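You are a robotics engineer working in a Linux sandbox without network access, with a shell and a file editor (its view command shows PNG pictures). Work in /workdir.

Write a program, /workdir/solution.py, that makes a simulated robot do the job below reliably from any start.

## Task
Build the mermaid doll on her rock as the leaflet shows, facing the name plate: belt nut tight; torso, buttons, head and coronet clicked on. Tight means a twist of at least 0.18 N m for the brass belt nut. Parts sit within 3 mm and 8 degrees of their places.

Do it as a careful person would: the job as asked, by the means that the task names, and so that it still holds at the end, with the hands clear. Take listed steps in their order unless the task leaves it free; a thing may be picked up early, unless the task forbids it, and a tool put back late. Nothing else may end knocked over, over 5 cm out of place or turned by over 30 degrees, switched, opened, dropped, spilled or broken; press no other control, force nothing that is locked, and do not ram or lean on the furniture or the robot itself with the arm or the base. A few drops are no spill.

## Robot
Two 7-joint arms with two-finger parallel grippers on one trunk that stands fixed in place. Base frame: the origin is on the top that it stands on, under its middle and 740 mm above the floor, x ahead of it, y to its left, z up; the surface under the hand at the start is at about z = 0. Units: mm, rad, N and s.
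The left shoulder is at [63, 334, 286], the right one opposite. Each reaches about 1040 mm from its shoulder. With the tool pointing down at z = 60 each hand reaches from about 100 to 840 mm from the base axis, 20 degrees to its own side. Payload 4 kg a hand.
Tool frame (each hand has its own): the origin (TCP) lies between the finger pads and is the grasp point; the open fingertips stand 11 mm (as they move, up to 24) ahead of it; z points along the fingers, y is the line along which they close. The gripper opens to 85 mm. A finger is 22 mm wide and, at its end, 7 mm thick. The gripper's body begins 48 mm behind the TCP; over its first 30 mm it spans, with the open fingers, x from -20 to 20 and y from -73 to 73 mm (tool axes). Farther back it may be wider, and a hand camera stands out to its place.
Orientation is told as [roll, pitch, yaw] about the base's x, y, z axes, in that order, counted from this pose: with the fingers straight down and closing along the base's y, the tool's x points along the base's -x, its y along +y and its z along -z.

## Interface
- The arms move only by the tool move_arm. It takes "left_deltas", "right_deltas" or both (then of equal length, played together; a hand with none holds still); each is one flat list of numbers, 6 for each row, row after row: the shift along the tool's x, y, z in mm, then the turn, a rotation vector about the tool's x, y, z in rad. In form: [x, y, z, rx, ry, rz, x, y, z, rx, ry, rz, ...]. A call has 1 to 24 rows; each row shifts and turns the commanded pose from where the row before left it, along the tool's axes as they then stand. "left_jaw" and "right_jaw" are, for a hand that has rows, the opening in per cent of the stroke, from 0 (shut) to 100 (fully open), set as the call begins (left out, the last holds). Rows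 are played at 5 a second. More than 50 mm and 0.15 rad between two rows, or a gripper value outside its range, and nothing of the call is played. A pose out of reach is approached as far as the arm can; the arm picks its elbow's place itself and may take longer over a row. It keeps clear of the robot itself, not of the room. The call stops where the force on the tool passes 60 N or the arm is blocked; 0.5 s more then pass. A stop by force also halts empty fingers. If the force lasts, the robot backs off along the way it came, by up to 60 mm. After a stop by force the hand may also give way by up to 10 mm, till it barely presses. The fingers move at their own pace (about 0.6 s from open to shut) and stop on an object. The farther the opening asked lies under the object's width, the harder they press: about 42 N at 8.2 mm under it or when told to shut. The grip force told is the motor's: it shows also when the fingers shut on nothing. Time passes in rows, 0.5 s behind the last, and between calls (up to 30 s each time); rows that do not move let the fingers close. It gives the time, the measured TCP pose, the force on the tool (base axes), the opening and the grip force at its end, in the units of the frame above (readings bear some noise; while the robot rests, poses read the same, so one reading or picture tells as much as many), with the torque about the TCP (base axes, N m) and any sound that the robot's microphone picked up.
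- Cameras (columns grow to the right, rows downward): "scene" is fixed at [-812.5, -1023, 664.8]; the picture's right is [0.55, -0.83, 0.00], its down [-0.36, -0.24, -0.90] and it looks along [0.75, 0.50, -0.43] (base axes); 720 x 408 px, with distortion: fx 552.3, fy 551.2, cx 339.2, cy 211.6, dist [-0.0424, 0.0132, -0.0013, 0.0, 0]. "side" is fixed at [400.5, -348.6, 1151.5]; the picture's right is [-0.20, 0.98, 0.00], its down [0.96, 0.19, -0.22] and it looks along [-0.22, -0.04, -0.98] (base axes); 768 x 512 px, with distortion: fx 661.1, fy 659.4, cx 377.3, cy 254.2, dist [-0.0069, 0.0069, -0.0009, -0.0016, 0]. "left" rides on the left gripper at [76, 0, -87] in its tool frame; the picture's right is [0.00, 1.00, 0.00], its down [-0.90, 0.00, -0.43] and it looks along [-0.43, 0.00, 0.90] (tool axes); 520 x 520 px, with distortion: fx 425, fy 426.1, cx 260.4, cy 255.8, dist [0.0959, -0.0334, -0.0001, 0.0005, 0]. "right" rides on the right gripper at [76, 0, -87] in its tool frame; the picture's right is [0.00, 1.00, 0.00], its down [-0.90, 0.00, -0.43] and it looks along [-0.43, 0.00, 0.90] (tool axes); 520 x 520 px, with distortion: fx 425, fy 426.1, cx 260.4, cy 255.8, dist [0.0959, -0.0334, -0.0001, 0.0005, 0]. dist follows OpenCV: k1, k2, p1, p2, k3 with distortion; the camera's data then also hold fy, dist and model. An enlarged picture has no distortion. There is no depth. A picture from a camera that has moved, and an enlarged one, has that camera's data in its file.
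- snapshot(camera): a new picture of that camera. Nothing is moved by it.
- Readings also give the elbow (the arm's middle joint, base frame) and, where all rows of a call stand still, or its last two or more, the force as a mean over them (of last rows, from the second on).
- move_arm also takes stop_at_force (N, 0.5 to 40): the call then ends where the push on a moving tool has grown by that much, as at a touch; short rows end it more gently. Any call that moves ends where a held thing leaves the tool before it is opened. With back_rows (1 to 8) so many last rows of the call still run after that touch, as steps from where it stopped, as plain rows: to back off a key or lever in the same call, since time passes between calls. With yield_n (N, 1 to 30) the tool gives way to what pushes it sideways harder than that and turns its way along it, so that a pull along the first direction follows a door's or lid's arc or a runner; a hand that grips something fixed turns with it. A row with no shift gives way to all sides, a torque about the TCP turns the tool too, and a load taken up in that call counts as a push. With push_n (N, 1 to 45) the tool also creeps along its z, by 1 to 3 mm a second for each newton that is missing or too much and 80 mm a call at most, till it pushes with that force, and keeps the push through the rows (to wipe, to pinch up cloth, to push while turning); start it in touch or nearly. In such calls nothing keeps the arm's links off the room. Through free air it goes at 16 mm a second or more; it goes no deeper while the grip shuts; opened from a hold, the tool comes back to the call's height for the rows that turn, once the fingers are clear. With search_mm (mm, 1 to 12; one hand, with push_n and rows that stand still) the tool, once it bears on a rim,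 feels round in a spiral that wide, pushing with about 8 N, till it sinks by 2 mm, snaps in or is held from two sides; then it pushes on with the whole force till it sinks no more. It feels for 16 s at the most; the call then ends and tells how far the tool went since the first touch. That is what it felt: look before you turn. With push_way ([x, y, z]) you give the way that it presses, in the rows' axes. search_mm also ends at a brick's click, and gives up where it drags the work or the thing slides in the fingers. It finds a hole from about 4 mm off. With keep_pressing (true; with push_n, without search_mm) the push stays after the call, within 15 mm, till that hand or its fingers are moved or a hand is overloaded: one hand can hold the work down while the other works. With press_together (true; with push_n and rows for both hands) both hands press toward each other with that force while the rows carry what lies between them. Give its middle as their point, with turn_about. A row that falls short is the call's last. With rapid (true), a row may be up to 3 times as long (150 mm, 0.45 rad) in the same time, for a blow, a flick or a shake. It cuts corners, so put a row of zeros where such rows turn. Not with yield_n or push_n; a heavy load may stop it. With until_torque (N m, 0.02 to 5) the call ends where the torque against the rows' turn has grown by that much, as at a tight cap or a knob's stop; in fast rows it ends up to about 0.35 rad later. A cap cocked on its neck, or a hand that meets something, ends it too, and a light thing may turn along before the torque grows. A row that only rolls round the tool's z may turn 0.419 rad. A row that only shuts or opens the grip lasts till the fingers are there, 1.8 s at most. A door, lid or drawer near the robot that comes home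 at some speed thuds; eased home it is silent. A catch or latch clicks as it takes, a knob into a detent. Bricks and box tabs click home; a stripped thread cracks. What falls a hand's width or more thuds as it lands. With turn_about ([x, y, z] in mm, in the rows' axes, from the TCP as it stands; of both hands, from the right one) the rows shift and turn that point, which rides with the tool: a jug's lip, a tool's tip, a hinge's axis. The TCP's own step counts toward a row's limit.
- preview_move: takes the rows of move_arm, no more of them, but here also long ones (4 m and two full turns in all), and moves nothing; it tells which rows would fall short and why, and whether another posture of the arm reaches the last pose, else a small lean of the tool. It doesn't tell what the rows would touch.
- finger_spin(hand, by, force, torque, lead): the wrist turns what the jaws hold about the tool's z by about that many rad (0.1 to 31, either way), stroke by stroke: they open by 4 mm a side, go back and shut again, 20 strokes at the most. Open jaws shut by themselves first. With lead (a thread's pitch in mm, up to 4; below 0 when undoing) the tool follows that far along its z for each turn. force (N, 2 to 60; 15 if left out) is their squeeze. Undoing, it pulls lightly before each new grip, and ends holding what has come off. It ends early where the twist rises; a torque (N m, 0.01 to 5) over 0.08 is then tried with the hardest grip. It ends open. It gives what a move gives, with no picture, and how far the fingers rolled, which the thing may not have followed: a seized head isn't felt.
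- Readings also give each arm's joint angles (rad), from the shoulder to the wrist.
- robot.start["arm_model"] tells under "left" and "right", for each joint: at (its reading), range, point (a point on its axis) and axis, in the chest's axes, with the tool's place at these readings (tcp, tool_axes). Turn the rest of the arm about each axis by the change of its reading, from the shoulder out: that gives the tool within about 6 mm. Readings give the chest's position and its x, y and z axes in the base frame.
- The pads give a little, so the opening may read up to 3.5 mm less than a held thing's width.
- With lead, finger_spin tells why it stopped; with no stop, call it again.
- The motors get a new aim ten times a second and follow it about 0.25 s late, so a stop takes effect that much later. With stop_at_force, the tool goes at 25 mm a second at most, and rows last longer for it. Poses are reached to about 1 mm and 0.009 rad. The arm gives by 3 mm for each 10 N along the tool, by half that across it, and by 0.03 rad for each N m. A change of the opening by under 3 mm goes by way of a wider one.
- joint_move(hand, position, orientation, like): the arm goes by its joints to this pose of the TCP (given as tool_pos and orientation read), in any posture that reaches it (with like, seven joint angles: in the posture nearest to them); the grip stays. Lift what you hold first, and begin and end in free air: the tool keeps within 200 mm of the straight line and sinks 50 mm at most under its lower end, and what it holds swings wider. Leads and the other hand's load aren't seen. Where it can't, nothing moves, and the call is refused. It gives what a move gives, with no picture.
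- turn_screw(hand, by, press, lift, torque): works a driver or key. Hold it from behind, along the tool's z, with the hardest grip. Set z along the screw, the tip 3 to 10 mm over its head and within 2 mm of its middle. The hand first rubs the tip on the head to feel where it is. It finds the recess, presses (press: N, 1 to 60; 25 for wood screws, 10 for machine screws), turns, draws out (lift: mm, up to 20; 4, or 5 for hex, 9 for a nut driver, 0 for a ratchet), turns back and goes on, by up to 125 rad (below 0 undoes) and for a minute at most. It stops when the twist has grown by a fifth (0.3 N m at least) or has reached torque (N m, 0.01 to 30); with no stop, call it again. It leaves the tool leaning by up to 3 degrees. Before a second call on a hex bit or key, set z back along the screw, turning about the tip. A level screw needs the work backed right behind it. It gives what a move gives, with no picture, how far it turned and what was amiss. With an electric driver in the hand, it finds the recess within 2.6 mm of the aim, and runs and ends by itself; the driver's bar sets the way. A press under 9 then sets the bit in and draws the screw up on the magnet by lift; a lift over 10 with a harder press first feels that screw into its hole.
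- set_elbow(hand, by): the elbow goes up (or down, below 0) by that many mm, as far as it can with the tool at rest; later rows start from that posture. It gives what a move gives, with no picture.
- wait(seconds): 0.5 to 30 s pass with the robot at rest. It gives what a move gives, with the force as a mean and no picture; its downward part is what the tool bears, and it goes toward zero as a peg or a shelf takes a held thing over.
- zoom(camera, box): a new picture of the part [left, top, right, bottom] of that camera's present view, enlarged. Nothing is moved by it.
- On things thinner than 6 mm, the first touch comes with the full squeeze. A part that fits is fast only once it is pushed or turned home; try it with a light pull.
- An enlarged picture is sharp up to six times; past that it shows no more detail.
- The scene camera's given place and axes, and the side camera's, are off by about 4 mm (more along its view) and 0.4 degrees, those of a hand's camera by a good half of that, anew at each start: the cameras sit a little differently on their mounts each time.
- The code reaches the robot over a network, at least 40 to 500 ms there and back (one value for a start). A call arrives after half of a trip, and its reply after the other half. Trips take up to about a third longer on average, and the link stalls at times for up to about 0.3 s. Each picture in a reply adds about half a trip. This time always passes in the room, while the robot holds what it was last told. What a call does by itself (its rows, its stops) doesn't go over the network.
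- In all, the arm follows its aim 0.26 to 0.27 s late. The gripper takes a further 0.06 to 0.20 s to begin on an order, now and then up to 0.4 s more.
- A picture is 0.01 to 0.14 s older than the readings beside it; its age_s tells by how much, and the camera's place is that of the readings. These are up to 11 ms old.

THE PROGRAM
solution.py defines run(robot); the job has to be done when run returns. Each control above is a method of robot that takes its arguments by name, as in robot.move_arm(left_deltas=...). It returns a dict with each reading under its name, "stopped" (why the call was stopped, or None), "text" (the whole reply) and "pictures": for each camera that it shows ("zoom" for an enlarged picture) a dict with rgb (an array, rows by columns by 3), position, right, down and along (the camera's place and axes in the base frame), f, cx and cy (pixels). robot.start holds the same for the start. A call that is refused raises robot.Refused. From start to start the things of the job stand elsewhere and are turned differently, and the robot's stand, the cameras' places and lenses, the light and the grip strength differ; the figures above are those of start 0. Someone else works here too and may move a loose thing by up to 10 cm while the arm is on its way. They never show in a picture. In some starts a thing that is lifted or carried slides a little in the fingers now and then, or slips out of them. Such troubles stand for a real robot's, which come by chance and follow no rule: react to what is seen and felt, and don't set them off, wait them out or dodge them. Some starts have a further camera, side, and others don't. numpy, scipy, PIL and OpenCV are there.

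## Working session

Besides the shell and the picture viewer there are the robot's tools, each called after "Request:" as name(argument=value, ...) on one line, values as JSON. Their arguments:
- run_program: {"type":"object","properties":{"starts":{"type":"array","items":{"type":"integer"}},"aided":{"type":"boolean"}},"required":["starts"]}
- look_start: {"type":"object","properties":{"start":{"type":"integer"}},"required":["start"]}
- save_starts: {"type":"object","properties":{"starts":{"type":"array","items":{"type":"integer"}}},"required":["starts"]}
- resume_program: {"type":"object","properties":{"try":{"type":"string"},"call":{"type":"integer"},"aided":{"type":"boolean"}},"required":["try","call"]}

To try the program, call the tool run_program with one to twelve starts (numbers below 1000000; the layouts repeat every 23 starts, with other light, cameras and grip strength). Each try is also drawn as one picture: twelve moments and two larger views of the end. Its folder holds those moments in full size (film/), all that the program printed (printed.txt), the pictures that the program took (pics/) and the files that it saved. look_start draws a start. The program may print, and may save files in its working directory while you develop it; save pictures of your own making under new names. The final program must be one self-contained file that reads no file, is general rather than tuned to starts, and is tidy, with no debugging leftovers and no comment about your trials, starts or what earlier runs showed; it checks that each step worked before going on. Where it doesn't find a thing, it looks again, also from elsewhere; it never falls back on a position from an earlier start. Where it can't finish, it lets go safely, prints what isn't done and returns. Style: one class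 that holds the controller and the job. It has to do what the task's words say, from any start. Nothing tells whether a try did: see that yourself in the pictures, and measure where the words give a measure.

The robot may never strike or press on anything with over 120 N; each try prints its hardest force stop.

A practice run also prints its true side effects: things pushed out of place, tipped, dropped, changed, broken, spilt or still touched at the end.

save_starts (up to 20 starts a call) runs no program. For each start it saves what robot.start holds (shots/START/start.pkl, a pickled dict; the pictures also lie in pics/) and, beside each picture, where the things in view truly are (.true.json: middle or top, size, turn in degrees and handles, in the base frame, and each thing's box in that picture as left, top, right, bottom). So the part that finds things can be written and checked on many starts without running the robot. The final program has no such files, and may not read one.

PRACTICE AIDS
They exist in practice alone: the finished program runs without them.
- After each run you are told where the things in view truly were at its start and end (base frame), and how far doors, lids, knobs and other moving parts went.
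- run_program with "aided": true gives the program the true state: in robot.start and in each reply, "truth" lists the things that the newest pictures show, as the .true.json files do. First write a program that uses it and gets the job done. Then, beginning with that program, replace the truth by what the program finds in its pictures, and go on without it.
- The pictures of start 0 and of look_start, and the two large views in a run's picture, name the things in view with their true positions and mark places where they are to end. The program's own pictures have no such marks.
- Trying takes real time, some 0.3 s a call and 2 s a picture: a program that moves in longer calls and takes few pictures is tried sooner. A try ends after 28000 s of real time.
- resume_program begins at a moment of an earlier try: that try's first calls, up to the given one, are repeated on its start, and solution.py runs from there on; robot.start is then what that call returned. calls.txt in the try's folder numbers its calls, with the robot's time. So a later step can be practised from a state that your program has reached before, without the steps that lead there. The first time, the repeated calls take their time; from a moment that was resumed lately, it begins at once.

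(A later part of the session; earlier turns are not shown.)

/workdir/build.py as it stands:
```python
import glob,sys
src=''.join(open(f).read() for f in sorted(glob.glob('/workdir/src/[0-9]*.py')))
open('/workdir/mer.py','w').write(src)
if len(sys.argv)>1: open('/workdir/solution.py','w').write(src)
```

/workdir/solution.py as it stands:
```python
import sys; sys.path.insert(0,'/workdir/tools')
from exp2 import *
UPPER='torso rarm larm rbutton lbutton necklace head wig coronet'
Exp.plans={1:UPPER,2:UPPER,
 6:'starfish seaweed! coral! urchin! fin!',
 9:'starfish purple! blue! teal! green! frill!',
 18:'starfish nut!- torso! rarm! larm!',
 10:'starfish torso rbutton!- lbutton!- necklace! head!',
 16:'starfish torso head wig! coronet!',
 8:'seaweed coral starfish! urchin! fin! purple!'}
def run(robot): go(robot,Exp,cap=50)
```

```bash
cd /workdir; ls; wc -l src/*.py mer.py
```

```text
__pycache__
build.py
dev.py
grid.py
lc
ld
lg
lib.py
mer.py
pics
runs
shots
solution.py
src
src_ctx5
src_ctx8
start0
tools
    24 src/00_head.py
     9 src/01_robot.py
    15 src/02_colours.py
    65 src/03_shapes.py
    61 src/04_parts.py
    37 src/05_class.py
   119 src/10_geometry.py
   205 src/20_fit.py
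   105 src/25_look.py
    97 src/30_room.py
   192 src/40_moves.py
   239 src/50_plan.py
   259 src/60_find.py
   479 src/70_job.py
  1906 mer.py
  3812 total
```

```bash
cd /workdir; python3 build.py; sed -n 1,560p mer.py
```

```text
"""Builds the mermaid doll on her rock.

Lengths are in mm and angles in degrees, except where the robot's own calls want radians. Every thing has a frame
with its origin at the foot of its hole or rod, z up and -y toward the name plate. Poses are 4 x 4 arrays.
"""
import itertools
from collections import Counter, namedtuple

import cv2
import numpy as np
from scipy.spatial import ConvexHull, cKDTree
from scipy.spatial.transform import Rotation


def spread_directions(count):
    """Unit vectors spread evenly over all directions."""
    level, turn = (2 * np.arange(count) + 1) / count - 1, np.arange(count) * np.pi * (3 - 5 ** 0.5)
    return np.c_[np.sqrt(1 - level ** 2) * np.cos(turn), np.sqrt(1 - level ** 2) * np.sin(turn), level]


BALL = 1.01 * spread_directions(240)
DIRECTIONS = spread_directions(2000)
UP = np.array([0.0, 0.0, 1.0])

HANDS = ("left", "right")
SHOULDER = {"left": np.array([60.0, 330.0, 286.0]), "right": np.array([60.0, -330.0, 286.0])}
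UPPER_ARM, FOREARM, WRIST = 420.8, 314.3, 309.5
POINTING_DOWN = np.diag([-1.0, 1.0, -1.0, 1.0])
STROKE = 85.0
# The hand camera in the tool's frame, and its lens.
CAMERA = np.array([[0, -0.9028, -0.4301, 75.7], [1, 0, 0, 0], [0, -0.4301, 0.9028, -86.7], [0, 0, 0, 1]])
PICTURE = 520

# Hue (degrees) and strength against the table's colour, and the spreads across and along the hue.
COLOURS = {
    "red": (32, 0.41, 0.04, 0.08), "weed": (141, 0.30, 0.04, 0.07), "orange": (53, 0.33, 0.03, 0.06),
    "brass": (70, 0.31, 0.03, 0.07), "teal": (-143, 0.30, 0.05, 0.06), "purple": (-70, 0.24, 0.045, 0.055),
    "yellow": (77, 0.32, 0.03, 0.06), "white": (-106, 0.0, 0.02, 0.03), "pink": (-27, 0.14, 0.05, 0.035),
    "green": (146, 0.21, 0.035, 0.045), "blue": (-108, 0.34, 0.045, 0.07), "button": (46, 0.37, 0.03, 0.06),
    "wood": (60, 0.14, 0.02, 0.03), "silver": (-104, 0.02, 0.025, 0.04), "skin": (-108, 0.095, 0.025, 0.03),
    "yarn": (37, 0.60, 0.05, 0.11), "stone": (-110, 0.04, 0.03, 0.04), "gold": (70, 0.31, 0.03, 0.07),
    "iris": (-154, 0.23, 0.05, 0.08), "lips": (26, 0.28, 0.05, 0.11), "rouge": (12, 0.11, 0.04, 0.04),
}

# Colours that stand out by being lighter or darker than what is behind them.
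LIGHTER, DARKER = ("white", "silver", "brass", "gold"), ("stone", "brass", "gold")
# How far a ribbed or toothed rim strays from the smooth outline.
ROUGHNESS = {"yellow": 0.9, "white": 0.35, "stone": 1.5, "yarn": 0.5}
# Convex pieces by colour. A lathe is x, y, depth to width, and pairs of radius and height; a tube is a row of
# x, y, z and radius; blades are a row of heading, foot and length, and one of per cent along, reach and half sizes;
# a skirt is pairs of radius and height, and a row of heading, radius and height along its hem.
# A piece whose colour is not listed above takes room and hides others, but isn't looked for.
_ARM = [("skin", "lathe", 0, 0, 1, [7.2, 0, 8.2, 2, 8.2, 8.1, 7, 10.1]),
        ("skin", "tube", [-11.8, 0, 2.7, 5.4, -15.7, 0.6, -13, 5.5, -17.7, -0.5, -28.7, 4.9, -17.3, -8.3, -36.6, 4.5,
                          -16.1, -19.4, -43, 3.6]),
        ("skin", "egg", -15, -27.4, -46.5, 3.1, 7.6, 5.4, 0),
        ("fingers", "prism", -57, -45, [-16, -30, -13, -30, -12, -43, -16, -43])]
SHAPES = {
    "rock": [("brass", "lathe", 0, 0, 1, [2.9, 28, 2.9, 151.7, 2, 153.7]),
             ("brass", "lathe", 0, 0, 1, [2, 153.5, 2, 174.8, 1.3, 176.5]),
             ("brass", "mirror", "lathe", 70, -30, 1, [1.9, 28, 1.9, 36.8, 1.3, 38]),
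             ("brass", "mirror", "lathe", 72, 22, 1, [1.9, 28, 1.9, 36.8, 1.3, 38]),
             ("plate", "box", -25, 25, -87, -82, 7, 19), ("base", "lathe", 0, 0, 0.765, [111, 0, 112, 15, 101, 28])],
    "boulder": [("stone", "lathe", 0, 0, 0.76, [108, 0, 109, 15, 101, 28])],
    "tray": [("wood", "box", -108.4, 98, -127.5, 118, 0, 8),
             ("post", "box", -39, -30, 85, 94, 8, 76), ("post", "box", 20, 29, 85, 94, 8, 76),
             ("post", "lathe", 62.7, 0, 1, [5.5, 8, 5.5, 73]), ("post", "lathe", 62.7, 0, 1, [2.3, 73, 2.3, 85]),
             ("post", "lathe", -34.6, 89.5, 1, [3, 76, 3, 88]), ("post", "lathe", 24.4, 89.5, 1, [3, 76, 3, 88])],
    "urchin": [("white", "lathe", 0, 0, 1, [9.8, 0, 14.6, 4.5, 14.9, 9.5, 13.3, 14.9, 9.3, 18.1, 4, 19])],
    "starfish": [("orange", "lathe", 0, 0, 1, [9, 0, 9.2, 4.6, 8.9, 9.1, 6.1, 14]),
                 ("orange", "round", 5, "tube", [9.1, 0, 6.1, 5.3, 18.6, 0, 3.1, 2.5])],
    "seaweed": [("weed", "lathe", 0, 0, 1, [10.5, 0, 10.5, 8.8, 7.3, 14]),
                ("weed", "blades", [17, 13, 55.4, 137, 13, 43.2, 258, 13, 34.2],
                 [0, 1.5, 1.5, 1, 20, 5.4, 3.5, 2, 37, 8.1, 4.6, 2.2, 47, 7.2, 4.6, 2.4, 68, 4.7, 3.8, 1.6,
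                  84, 6.7, 2.9, 1.3, 100, 9.2, 1.7, 0.8])],
    "coral": [("red", "lathe", 0, 0, 1, [10.5, 0, 10.5, 8.8, 7.3, 14]),
              ("red", "tube", [0, 0, 14.8, 4.8, 1.2, 0, 29.9, 4, 0, 0, 43.1, 3.4, -2, 0, 57.6, 2.9]),
              ("red", "tube", [1.6, 0, 25.3, 2.6, 8.6, 0, 32.5, 2.6, 10.9, 0, 42.5, 2.1]),
              ("red", "tube", [0.3, 0.4, 42.3, 2.8, 4.7, 7.2, 49.5, 2.6, 5.9, 9.3, 59.8, 2.1]),
              ("red", "tube", [-1.2, 1.1, 31.2, 2.7, -4.4, 7.2, 37.4, 2.8, -5.6, 9.4, 47.8, 2.1]),
              ("red", "tube", [-0.5, -1.6, 37.7, 3.6, -4.2, -7.1, 42.3, 2.5, -5.4, -9.6, 52.7, 2.1])],
    "fin": [("pink", "lathe", 0, 0, 1, [10.9, 0, 12.8, 2, 13, 8.4, 10.3, 12]),
            ("pink", "egg", 0, -16.8, 5.9, 10.7, 10.6, 5.7, 0),
            ("pink", "mirror", "egg", 21, -41.9, 5.4, 30.5, 15.1, 5, -60)],
    "purple": [("purple", "lathe", 0, 0, 1, [11.5, 0, 13.3, 4, 15.2, 10, 16.1, 16, 16.5, 20.5, 14, 24])],
    "blue": [("blue", "lathe", 0, 0, 1, [15.1, 0, 17.1, 4, 19.2, 10, 20.4, 16, 21, 20.5, 18.7, 24])],
    "teal": [("teal", "lathe", 0, 0, 1, [19.9, 0, 21.5, 4, 23.6, 10, 24.5, 16, 25.1, 20.5, 22.5, 24])],
    "green": [("green", "lathe", 0, 0, 1, [23.7, 0, 25, 4, 26.4, 10, 26.8, 16, 27.1, 20.6, 24.8, 24])],
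    "frill": [("yellow", "lathe", 0, 0, 1, [27.8, 0, 28.2, 4.5, 26.7, 8, 24.8, 10])],
    "nut": [("gold", "lathe", 0, 0, 1, [12.7, 0, 14.2, 1, 14.2, 9.5, 12.9, 12])],
    "torso": [("skin", "lathe", 0, 0, 0.8, [13.6, 0, 14.5, 3, 17.6, 32, 18.2, 40, 18, 50, 13.7, 54.3, 8, 55.6]),
              ("skin", "lathe", 0, 0, 1, [7.5, 54, 7.2, 63.9]),
              ("skin", "mirror", "box", 15, 32.2, -5.2, 5.2, 36.7, 43.5),
              ("brass", "mirror", "box", 25.7, 30.4, -2.4, 2.4, 43, 60),
              ("wood", "lathe", 0, 0, 1, [3.8, 62, 3.8, 78.4, 3.2, 79.6]),
              ("purple", "mirror", "egg", 10, -13.2, 35.7, 7, 2.5, 5.5, 16)],
    "right arm": _ARM,
    "left arm": [(colour, "flip", *entry) for colour, *entry in _ARM],
    "button": [("button", "lathe", 0, 0, 1, [7.6, 0, 7.9, 0.7, 8, 7.4, 6.4, 8.9, 3, 10.3])],
    "necklace": [("silver", "lathe", 0, 0, 1, [10.4, 0, 11.4, 1.2, 11.4, 6.6, 10.4, 7.4]),
                 ("white", "round", 12, "tube", [11.5, 0, 3.9, 2.5])],
    "head": [("skin", "lathe", 0, 0, 1, [9.2, 0, 15.4, 5.8, 19.5, 15.2, 20.4, 25.6, 19.5, 35, 15.4, 42.4, 5, 45]),
             ("skin", "egg", 0, -19.8, 20, 1.8, 2.1, 3, 0), ("lips", "egg", 0, -17.4, 11.3, 4.3, 0.9, 2, 0),
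             ("iris", "mirror", "egg", 8.3, -18.8, 25.9, 1.8, 0.5, 2, 24),
             ("rouge", "mirror", "egg", 11.2, -16.2, 17, 3.1, 0.5, 1.8, 35),
             ("brass", "lathe", 0, 0, 1, [2.4, 44, 2.4, 59.1, 1.5, 60.7])],
    "wig": [("yarn", "lathe", 0, 0, 1, [22.4, -7, 19.5, -2.5, 15.1, 1.3, 4, 2]),
            ("yarn", "mirror", "skirt", [21, -14, 17.5, 0, 23.4, -8.4, 28, -19.5],
             [-15, 28, -35, 12, 27.7, -35.5, 38, 27.3, -40.5, 64, 26.7, -53.5, 90, 27.4, -56.3])],
    "coronet": [("chrome", "lathe", 0, 0, 1, [9, 0, 9.5, 12]), ("silver", "lathe", 0, 0, 1, [10.4, 11.8, 9.2, 12.8]),
                ("white", "round", 8, "tube", [8.6, 0, 14.2, 1.6])],
}


# A grip: the point between the pads in the part's frame, the part's width there, the turns of the line along
# which the fingers may close (0 is the part's y), and how far the hand may lean.
Grip = namedtuple("Grip", "place width closings tilt", defaults=[90])
ANY_WAY = tuple(range(0, 360, 15))
ALONG_X, ALONG_Y = (90, 270), (0, 180)
NEAR_X = tuple(turn for turn in ANY_WAY if 45 <= turn % 180 <= 135)
PLANT_GRIPS = [Grip((0, 0, 6), 21, ANY_WAY), Grip((0, 0, 11), 20.5, ANY_WAY)]
# A part, in the leaflet's order. host and place: where it ends; peg: how far it slides on; period: the turn that
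# leaves it looking the same (0: round); tilt: how far the hand may lean while fitting it; fixing: what holds it;
# grips: the one for fitting it, then any that will do for shifting it.
Part = namedtuple("Part", "shape host place peg period tilt fixing grips")
PARTS = {
    "urchin": Part("urchin", "rock", (70, -30, 28), 10, 0, 26, None, [Grip((0, 0, 8), 30, ANY_WAY)]),
    "starfish": Part("starfish", "rock", (-70, -30, 28), 10, 72, 12, None, [Grip((5, 0, 1.5), 40, ALONG_Y)]),
    "seaweed": Part("seaweed", "rock", (72, 22, 28), 10, 360, 26, None, PLANT_GRIPS),
    "coral": Part("coral", "rock", (-72, 22, 28), 10, 360, 26, None, PLANT_GRIPS),
    "fin": Part("fin", "rock", (0, 0, 28), 149, 360, 34, None,
                [Grip((0, 0, 4.2), 26, NEAR_X), Grip((0, -20.6, 5), 67, ALONG_Y, 12),
                 Grip((25, -49, 5), 30, (120, 300), 26), Grip((-25, -49, 5), 30, (60, 240), 26)]),
    "purple tail section": Part("purple", "rock", (0, 0, 40), 137, 0, 39, None, [Grip((0, 0, 19), 33, ANY_WAY)]),
    "blue tail section": Part("blue", "rock", (0, 0, 64), 113, 0, 39, None, [Grip((0, 0, 19), 42, ANY_WAY)]),
    "teal tail section": Part("teal", "rock", (0, 0, 88), 89, 0, 39, None, [Grip((0, 0, 19), 50, ANY_WAY)]),
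    "green tail section": Part("green", "rock", (0, 0, 112), 65, 0, 39, None, [Grip((0, 0, 19), 54, ANY_WAY)]),
    "frill": Part("frill", "rock", (0, 0, 136), 41, 0, 12, None, [Grip((0, 0, 5), 56, ANY_WAY)]),
    "nut": Part("nut", "rock", (0, 0, 146), 31, 0, 0, "thread", [Grip((0, 0, 11), 28, ANY_WAY)]),
    "torso": Part("torso", "rock", (0, 0, 159.5), 17.5, 360, 12, "click",
                  [Grip((0, -0.7, 42), 30, ALONG_Y), Grip((0, 0, 14), 32, ALONG_X)]),
    "right arm": Part("right arm", "torso", (-28, 0, 44.5), 15.5, 360, 26, None,
                      [Grip((-3, 0, 5), 16, ALONG_Y), Grip((0, 0, 5), 16.4, ANY_WAY), Grip((-16, 0, -15), 11, ANY_WAY)]),
    "left arm": Part("left arm", "torso", (28, 0, 44.5), 15.5, 360, 26, None,
                     [Grip((3, 0, 5), 16, ALONG_Y), Grip((0, 0, 5), 16.4, ANY_WAY), Grip((16, 0, -15), 11, ANY_WAY)]),
    "right button": Part("button", "torso", (-28, 0, 54.3), 6, 0, 12, "click", [Grip((0, 0, 5), 16, ANY_WAY)]),
    "left button": Part("button", "torso", (28, 0, 54.3), 6, 0, 12, "click", [Grip((0, 0, 5), 16, ANY_WAY)]),
    "necklace": Part("necklace", "torso", (0, 0, 56), 23.6, 30, 12, None, [Grip((0, 0, 3), 27, (15,))]),
    "head": Part("head", "torso", (0, 0, 64), 15.6, 360, 12, "click",
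                 [Grip((0, 0, 25), 40.5, range(45, 136, 15)), Grip((0, 0, 24), 41, ANY_WAY)]),
    "wig": Part("wig", "head", (0, 0, 47.5), 13.2, 360, 26, None, [Grip((0, 0, -19), 56, ALONG_X)]),
    "coronet": Part("coronet", "head", (0, 0, 49.5), 11.2, 45, 12, "click", [Grip((0, 0, 11.5), 20.5, (0, 15, 30))]),
}
# Where the parts that come on the tray lie in its frame.
ON_TRAY = {
    "torso": (-66.5, 0, 8), "head": (0, 0, 8), "wig": (62.7, 0, 75), "right arm": (-34.6, 89.5, 76),
    "left arm": (24.4, 89.5, 76), "right button": (-82, -84.6, 8), "left button": (-42.8, -84.6, 8),
    "necklace": (10.2, -84.6, 8), "coronet": (62.7, -84.6, 8),
}
HANGING = ("right arm", "left arm", "wig")  # the parts that can't stand
FREE_TO_TURN = ("urchin", "starfish", "seaweed", "coral", "fin", "wig")
FACE = ("iris", "lips", "rouge")
# How the hand may lean for a standing part and for a tipped one; above 0 the camera's side is the lower.
TILTS = (0, -12, 12, -26, 24, -32, 34, -38, 39)
STEEP = (0, -15, 15, -30, 30, -42, 41, 47, -52, -60)
TIPPED = 8  # the least lean of a part that doesn't count as standing
SEEN = 0.33  # the least score of a fit that counts as seeing a thing
STILL_SEEN = 0.21  # the same where a thing is known to have been a moment ago
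SEATED = 2.8  # the most that a part may be measured above its seat
NUT_TORQUE = 0.25
# Where round its aim a part is tried that bears on the tip of its peg.
PECKS = [radius * np.array([np.cos(turn), np.sin(turn), 0]) for radius, count in ((0, 1), (1.4, 6), (2.6, 8))
         for turn in np.arange(count) * 2 * np.pi / count]

Match = namedtuple("Match", "pose score mount")
Choice = namedtuple("Choice", "cost hand grip width")
Load = namedtuple("Load", "name pose width")


class Setback(Exception):
    """A step did not go as planned."""


class MermaidBuilder:
    """The controller of both arms and the job."""

    def __init__(self, robot):
        self.robot = robot
        self.readings = dict(robot.start)
        self.shapes = {name: self.shape(entries) for name, entries in SHAPES.items()}
        self.shapes.update({name: self.shapes[part.shape] for name, part in PARTS.items()})
        self.clouds = {name: self.cloud(pieces) for name, pieces in self.shapes.items()}
        self.rest_leans = {name: self.toppling(name) for name in PARTS}
        self.poses = {}  # the things that are not in a hand
        self.load = dict.fromkeys(HANDS)  # a hand's part and its pose in the tool's frame
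        self.missing = {}  # where things were last seen
        self.taken = set()  # the parts that have been in a hand
        self.mounted = []  # the parts on their pegs
        self.fast = set()  # those that have clicked or are tight
        self.fitted = set()  # those that have been checked
        self.struck = set()  # those that a falling part may have hit since
        self.raked = Counter()  # how often each part has been dragged
        self.blanks = []  # places where a part seemed to be and could not be taken
        self.room = None  # where the rock first stood, in front of the leaflet
        self.aim = {hand: self.tool(hand) for hand in HANDS}
        self.hand = "left"  # the hand at work; the other one keeps out of its way
        self.mount = {hand: np.eye(4) for hand in HANDS}
        self.white = {}
        self.clicked = False  # whether a click has been heard since this was last cleared
        self.slipped = False  # whether a part has left the fingers since they last took one
        self.failed = []  # tool poses that an arm failed to reach
    # ------------------------------------------------------------------ geometry

    @staticmethod
    def frame(x=0.0, y=0.0, z=0.0, yaw=0.0, pitch=0.0, roll=0.0):
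        """A 4 x 4 pose from a place (mm) and turns (degrees)."""
        (ca, cb, cc), (sa, sb, sc) = (of(np.radians([yaw, pitch, roll])) for of in (np.cos, np.sin))
        return np.array([[ca * cb, ca * sb * sc - sa * cc, ca * sb * cc + sa * sc, x],
                         [sa * cb, sa * sb * sc + ca * cc, sa * sb * cc - ca * sc, y],
                         [-sb, cb * sc, cb * cc, z], [0, 0, 0, 1]])
< truncated lines 221-323 >
...  def merged(self, origin, poses):
        """One shape, in the frame of origin, from things at these poses."""
        pieces = []
        for name, pose in poses.items():
            local = np.linalg.inv(origin) @ pose
            pieces += [dict(piece, points=self.carry(local, piece["points"]), middle=self.carry(local, piece["middle"]),
                            planes=piece["planes"] @ np.linalg.inv(local)) for piece in self.shapes[name]]
        return pieces
    # ------------------------------------------------------------------ fitting shapes to pictures

    def project(self, view, points):
        seen = self.carry(view["inverse"], points)
        return seen[..., :2] / np.maximum(seen[..., 2:], 1.0) * view["f"] + view["centre"]

    @staticmethod
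    def rays(view, pixels):
        """Directions in the base frame, scaled so that their factor is the depth."""
        flat = (np.asarray(pixels, float) - view["centre"]) / view["f"]
        return np.concatenate([flat, np.ones_like(flat[..., :1])], -1) @ view["pose"][:3, :3].T

    def on_level(self, view, pixels, height):
        rays, eye = self.rays(view, pixels), view["pose"][:3, 3]
        return eye + rays * (height - eye[2]) / np.minimum(rays[..., 2:], -1e-3)

    def first_hits(self, view, pixels, things):
        """For each pixel the depth, the thing's number and the colour of what it shows."""
        rays = self.rays(view, pixels)
        depth = np.full(len(rays), np.inf)
        number = np.full(len(rays), -1)
        colour = np.full(len(rays), "", dtype="U12")
        square = (rays ** 2).sum(1)
        for k, (pieces, pose) in enumerate(things):
            eye = (view["pose"][:3, 3] - pose[:3, 3]) @ pose[:3, :3]
            ways = rays @ pose[:3, :3]
            for piece in pieces:
                to = piece["middle"] - eye
                near = np.flatnonzero(to @ to - (ways @ to) ** 2 / square < piece["radius"] ** 2)
                if not len(near):
                    continue
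                planes = piece["planes"]
                slope = ways[near] @ planes[:, :3].T
                cut = -(planes[:, :3] @ eye + planes[:, 3]) / np.where(np.abs(slope) < 1e-9, 1e-9, slope)
                enter = np.where(slope < 0, cut, 0).max(1)
                hit = (enter < np.where(slope < 0, np.inf, cut).min(1)) & (enter < depth[near])
                depth[near[hit]], number[near[hit]], colour[near[hit]] = enter[hit], k, piece["colour"]
        return depth, number, colour

    def outline(self, view, pieces, pose, others=()):
        """Visible outline points of a shape: places on it, pixels, outward normals and colours."""
        scale = view["f"] / max(self.carry(view["inverse"] @ pose, pieces[0]["middle"])[2], 30)
        step = max(2.0, 0.7 * scale)
        found = []
        for k, piece in enumerate(pieces):
            if piece["colour"] not in COLOURS:
                continue
            pixels = self.project(view, self.carry(pose, piece["points"]))
            first = cv2.convexHull(pixels.astype(np.float32), returnPoints=False).ravel()
            second = np.roll(first, -1)
            edge = pixels[second] - pixels[first]
            length = np.linalg.norm(edge, axis=1) + 1e-9
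            ends = np.cumsum(length)
            along = np.arange(step / 2, min(ends[-1], 4000), step)
            i = np.searchsorted(ends, along)
            share = (1 - (ends[i] - along) / length[i])[:, None]
            found.append((piece["points"][first[i]] * (1 - share) + piece["points"][second[i]] * share,
                          edge[i, ::-1] * [1, -1] / length[i, None], np.full(len(i), piece["colour"], dtype="U12"),
                          np.c_[np.full(len(i), k), first[i], second[i], share]))
        points, normals, colours, source = (np.concatenate(column) for column in zip(*found))
        placed = self.carry(pose, points)
        pixels, depth = self.project(view, placed), self.carry(view["inverse"], placed)[:, 2]
        keep = ((pixels > 4) & (pixels < np.array(view["rgb"].shape[1::-1]) - 5)).all(1) & (depth > 20)
        things = [(pieces, pose), *others, *view["hand"]]
        for offset in (0.3, 0.9, -0.3):
            i = np.flatnonzero(keep)
            hit, number, colour = self.first_hits(view, pixels[i] + normals[i] * offset * max(scale, 2.5), things)
            if offset > 0:
                keep[i] = (number < 0) | ((colour != colours[i]) & (hit > depth[i] - 0.5))
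            else:
                keep[i] = (number < 0) | ((number == 0) & (colour == colours[i]))
        return dict(points=points[keep], pixels=pixels[keep], normals=normals[keep], colours=colours[keep],
                    source=source[keep], scale=scale)

    @staticmethod
    def chroma(rgb):
        """Two shade-free colour coordinates; the table is at their origin."""
        red, green, blue = np.moveaxis(rgb, -1, 0)
        return np.stack([red - green, (red + green - 2 * blue) / 3 ** 0.5], -1) / (rgb.sum(-1) + 0.06)[..., None]

    @staticmethod
    def mismatch(chroma, colour):
        """How far colours lie from a named one, in units of its spread."""
        hue, strength, across, along = COLOURS[colour]
        cos, sin = np.cos(np.radians(hue)), np.sin(np.radians(hue))
        return np.hypot((chroma[..., 0] * cos + chroma[..., 1] * sin - strength) / along,
                        (chroma[..., 1] * cos - chroma[..., 0] * sin) / across)

    def edges(self, view, line, reach):
        """Edges across an outline within a reach (mm): their offsets (pixels) and weights."""
        reach = max(reach, *(2.5 * ROUGHNESS.get(colour, 0) for colour in set(line["colours"])))
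        pitch = max(0.5, reach * line["scale"] / 18)
        blur = round(max(0.7, min(0.6 * pitch, 3.0)) * 2) / 2
        if blur not in view["blurred"]:
            view["blurred"][blur] = cv2.GaussianBlur(view["rgb"], (0, 0), blur)
        side = int(np.ceil(max(2.5, 0.3 * line["scale"]) / pitch))
        offsets = np.arange(-18 - side, 19 + side) * pitch
        grid = (line["pixels"][:, None] + line["normals"][:, None] * offsets[:, None]).astype(np.float32)
        rgb = cv2.remap(view["blurred"][blur], grid[..., 0], grid[..., 1], cv2.INTER_LINEAR,
                        borderMode=cv2.BORDER_REPLICATE)
        slope = np.linalg.norm(np.gradient(rgb, axis=1), axis=-1)
        left, middle, right = (slope[:, side + k:side + k + 37] for k in (-1, 0, 1))
        where = offsets[side:-side] + pitch * np.clip(
            0.5 * (right - left) / np.maximum(2 * middle - left - right, 1e-9), -0.5, 0.5)
        inner, outer = rgb[:, :37], rgb[:, 2 * side:]
        contrast = np.linalg.norm(inner - outer, axis=-1) / (np.linalg.norm(inner + outer, axis=-1) / 2 + 0.15)
        weight = ((middle >= left) & (middle > right)) * contrast ** 2 / (contrast ** 2 + 0.1 ** 2)
        chroma, lighter = self.chroma(rgb), np.log((inner.sum(-1) + 0.1) / (outer.sum(-1) + 0.1))
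        for colour in set(line["colours"]):
            rows = line["colours"] == colour
            off = self.mismatch(chroma[rows], colour)
            cue = 2 * (off[:, 2 * side:] - off[:, :37])
            cue += 30 * np.maximum((colour in LIGHTER) * lighter[rows], (colour in DARKER) * -lighter[rows])
            gain = 1 / (1 + np.exp(np.clip(2.5 - cue, -20, 20)))
            weight[rows] *= (0.15 + 0.85 * gain) / (1 + (off[:, :37] / 3) ** 4)
        return where, weight

    def fit(self, views, pieces, pose, spread, reach=3.0, others=(), axes=None, camera=(0,) * 6):
        """Move a shape until its outline lies on the edges in the views.

        spread is how far (mm, degrees) it may shift and turn along the axes, which are its own unless given;
        camera is the same for the camera on its mount. The score is the share of the outline that found an edge."""
        axes = pose if axes is None else axes
        body = np.linalg.inv(axes) @ pose
        spread = np.maximum(np.r_[spread, camera] * np.tile(np.repeat([1, np.pi / 180], 3), 2), 1e-6)
        prior, state, score = np.diag(spread ** -2.0), np.zeros(12), 0.0
        for span in (reach, reach / 2, reach / 4 + 0.3, 0.8, 0.8)[0 if reach > 1.6 else 1:]:
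            here, mount = axes @ self.twist(state[:6]), self.twist(state[6:])
            rows, offsets, weights, noise = [], [], [], []
            for view in views:
                view = dict(view, pose=view["pose"] @ mount, inverse=np.linalg.inv(view["pose"] @ mount))
                line = self.outline(view, pieces, here @ body, others)
                if len(line["points"]) < 4:
                    continue
                where, weight = self.edges(view, line, span)
                local = self.carry(body, line["points"])
                seen = self.carry(view["inverse"] @ here, local)
                drift = np.c_[line["normals"], -(line["normals"] * seen[:, :2]).sum(1) / seen[:, 2]]
                drift *= view["f"] / seen[:, 2:] / line["scale"]
                pull = drift @ (view["inverse"] @ here)[:3, :3]
                rows.append(np.c_[drift @ (view["inverse"] @ axes)[:3, :3], np.cross(local, pull),
                                  -drift, np.cross(drift, seen)])
                offsets.append(where / line["scale"])
                weights.append(weight)
                noise.append(np.hypot([ROUGHNESS.get(colour, 0.2) for colour in line["colours"]], 0.5 / line["scale"]))
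            if not rows:
                return Match(pose, 0.0, np.eye(4))
            rows, offsets, weights, noise = (np.concatenate(a) for a in (rows, offsets, weights, noise))
            step = np.zeros(12)
            for width in np.array([0.6, 0.5, 0.4, 0.3, 0.25, 0.2]) * span:
                sigma = np.maximum(width, noise)
                belief = weights * np.exp(-0.5 * ((offsets - (rows @ step)[:, None]) / sigma[:, None]) ** 2)
                total = belief.sum(1)
                trust = total / (total + 0.25) / sigma ** 2 / 6
                aim = (belief * offsets).sum(1) / (total + 1e-9)
                step = np.linalg.solve((rows.T * trust) @ rows + prior, rows.T @ (trust * aim) - prior @ state)
            state += step
            miss = (offsets - (rows @ step)[:, None]) / (1.5 * noise[:, None])
            score = float((weights * np.exp(-0.5 * miss ** 2)).max(1).sum() / (len(rows) + 5))
        return Match(axes @ self.twist(state[:6]) @ body, score, self.twist(state[6:]))

    def matches(self, view, pieces, guesses, span, count=1, others=(), apart=0):
        """Slide a shape's outline, drawn at each guess, up to span mm over a picture.

        Returns the best poses and scores; with apart (mm), only the best one at each place."""
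        colour = next(piece["colour"] for piece in pieces if piece["colour"] in COLOURS)
        corners = np.vstack([piece["points"] for piece in pieces])
        middle = (corners.min(0) + corners.max(0)) / 2
        scale = view["f"] / max(self.carry(view["inverse"] @ guesses[0], middle)[2], 30)
        shrink = min(1.0, 44 / (scale * np.ptp(corners, axis=0).max()))
        small = cv2.GaussianBlur(cv2.resize(view["rgb"], None, fx=shrink, fy=shrink, interpolation=cv2.INTER_AREA),
                                 (0, 0), 0.8)
        down, right = np.gradient(np.log(small + 0.12), axis=(0, 1))
        total = (right ** 2 + down ** 2).sum(-1) + 0.04 ** 2
        maps = [(right ** 2 - down ** 2).sum(-1) / total, 2 * (right * down).sum(-1) / total,
                1 / (1 + (self.mismatch(self.chroma(small), colour) / 2.5) ** 4)]
        found = []
        for guess in guesses:
            line = self.outline(view, pieces, guess, others)
            own = line["colours"] == colour
            if own.sum() < 8:
                continue
            anchor = self.carry(guess, line["points"][own].mean(0))
            centre = (self.project(view, anchor) + 0.5) * shrink - 0.5
            rim, (nx, ny) = (line["pixels"][own] + 0.5) * shrink - 0.5 - centre, line["normals"][own].T
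            half = int(np.abs(rim).max()) + 4
            sums = []
            for picture, weight, inset in zip(maps, (nx ** 2 - ny ** 2, 2 * nx * ny, 1.0), (0, 0, 1.5)):
                kernel = np.zeros((2 * half + 1, 2 * half + 1), np.float32)
                u, v = np.round(rim - inset * np.c_[nx, ny] + half).astype(int).T
                np.add.at(kernel, (v, u), weight / len(rim))
                sums.append(cv2.filter2D(picture.astype(np.float32), -1, kernel, borderType=cv2.BORDER_CONSTANT))
            score = (sums[0] + sums[1]) * sums[2]
            v, u = np.nonzero((score == cv2.dilate(score, np.ones((7, 7)))) & (score > 0.08))
            near = np.flatnonzero(np.hypot(u - centre[0], v - centre[1]) < span * scale * shrink + 1)
            for k in near[np.argsort(-score[v[near], u[near]])[:count]]:
                place = self.on_level(view, (np.array([u[k], v[k]]) + 0.5) / shrink - 0.5, anchor[2])
                found.append(Match(self.shifted(guess, place - anchor), float(score[v[k], u[k]]), None))
        best, marks = [], middle[None] if apart else corners[::7]
        for match in sorted(found, key=lambda match: -match.score):
            if len(best) < count and all(np.linalg.norm(self.carry(match.pose - other.pose, marks), axis=1).mean()
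                                         > max(apart, 4 / (scale * shrink)) for other in best):
                best.append(match)
        return best

    # ------------------------------------------------------------------ pictures

    def table_colour(self, rgb):
        """The commonest colour of a picture that shows mostly table."""
        pixels = cv2.resize(rgb, None, fx=0.25, fy=0.25, interpolation=cv2.INTER_AREA).reshape(-1, 3).astype(float)
        pixels = pixels[pixels.sum(1) > 0.6 * np.percentile(pixels.sum(1), 70)]
        chroma = self.chroma(pixels)
        middle = np.median(chroma, axis=0)
        for radius in (0.04, 0.025, 0.015, 0.015):
            distance = np.linalg.norm(chroma - middle, axis=1)
            near = distance <= max(radius, np.percentile(distance, 10))
            middle = chroma[near].mean(0)
        return np.median(pixels[near], axis=0)

    def make_view(self, hand, picture):
        """A hand's picture without distortion and with the table's colour as grey, its camera and the fingers in it."""
        rgb, centre = picture["rgb"], np.array([picture["cx"], picture["cy"]])
        if "dist" in picture:
            given = np.array([[picture["f"], 0, centre[0]], [0, picture["fy"], centre[1]], [0, 0, 1]])
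            plain = np.array([[picture["f"], 0, centre[0]], [0, picture["f"], centre[1]], [0, 0, 1]])
            grid = cv2.initUndistortRectifyMap(given, np.array(picture["dist"], float), None, plain,
                                               rgb.shape[1::-1], cv2.CV_32FC1)
            rgb = cv2.remap(rgb, *grid, cv2.INTER_CUBIC, borderMode=cv2.BORDER_REPLICATE)
        if hand not in self.white:
            self.white[hand] = self.table_colour(rgb)
```

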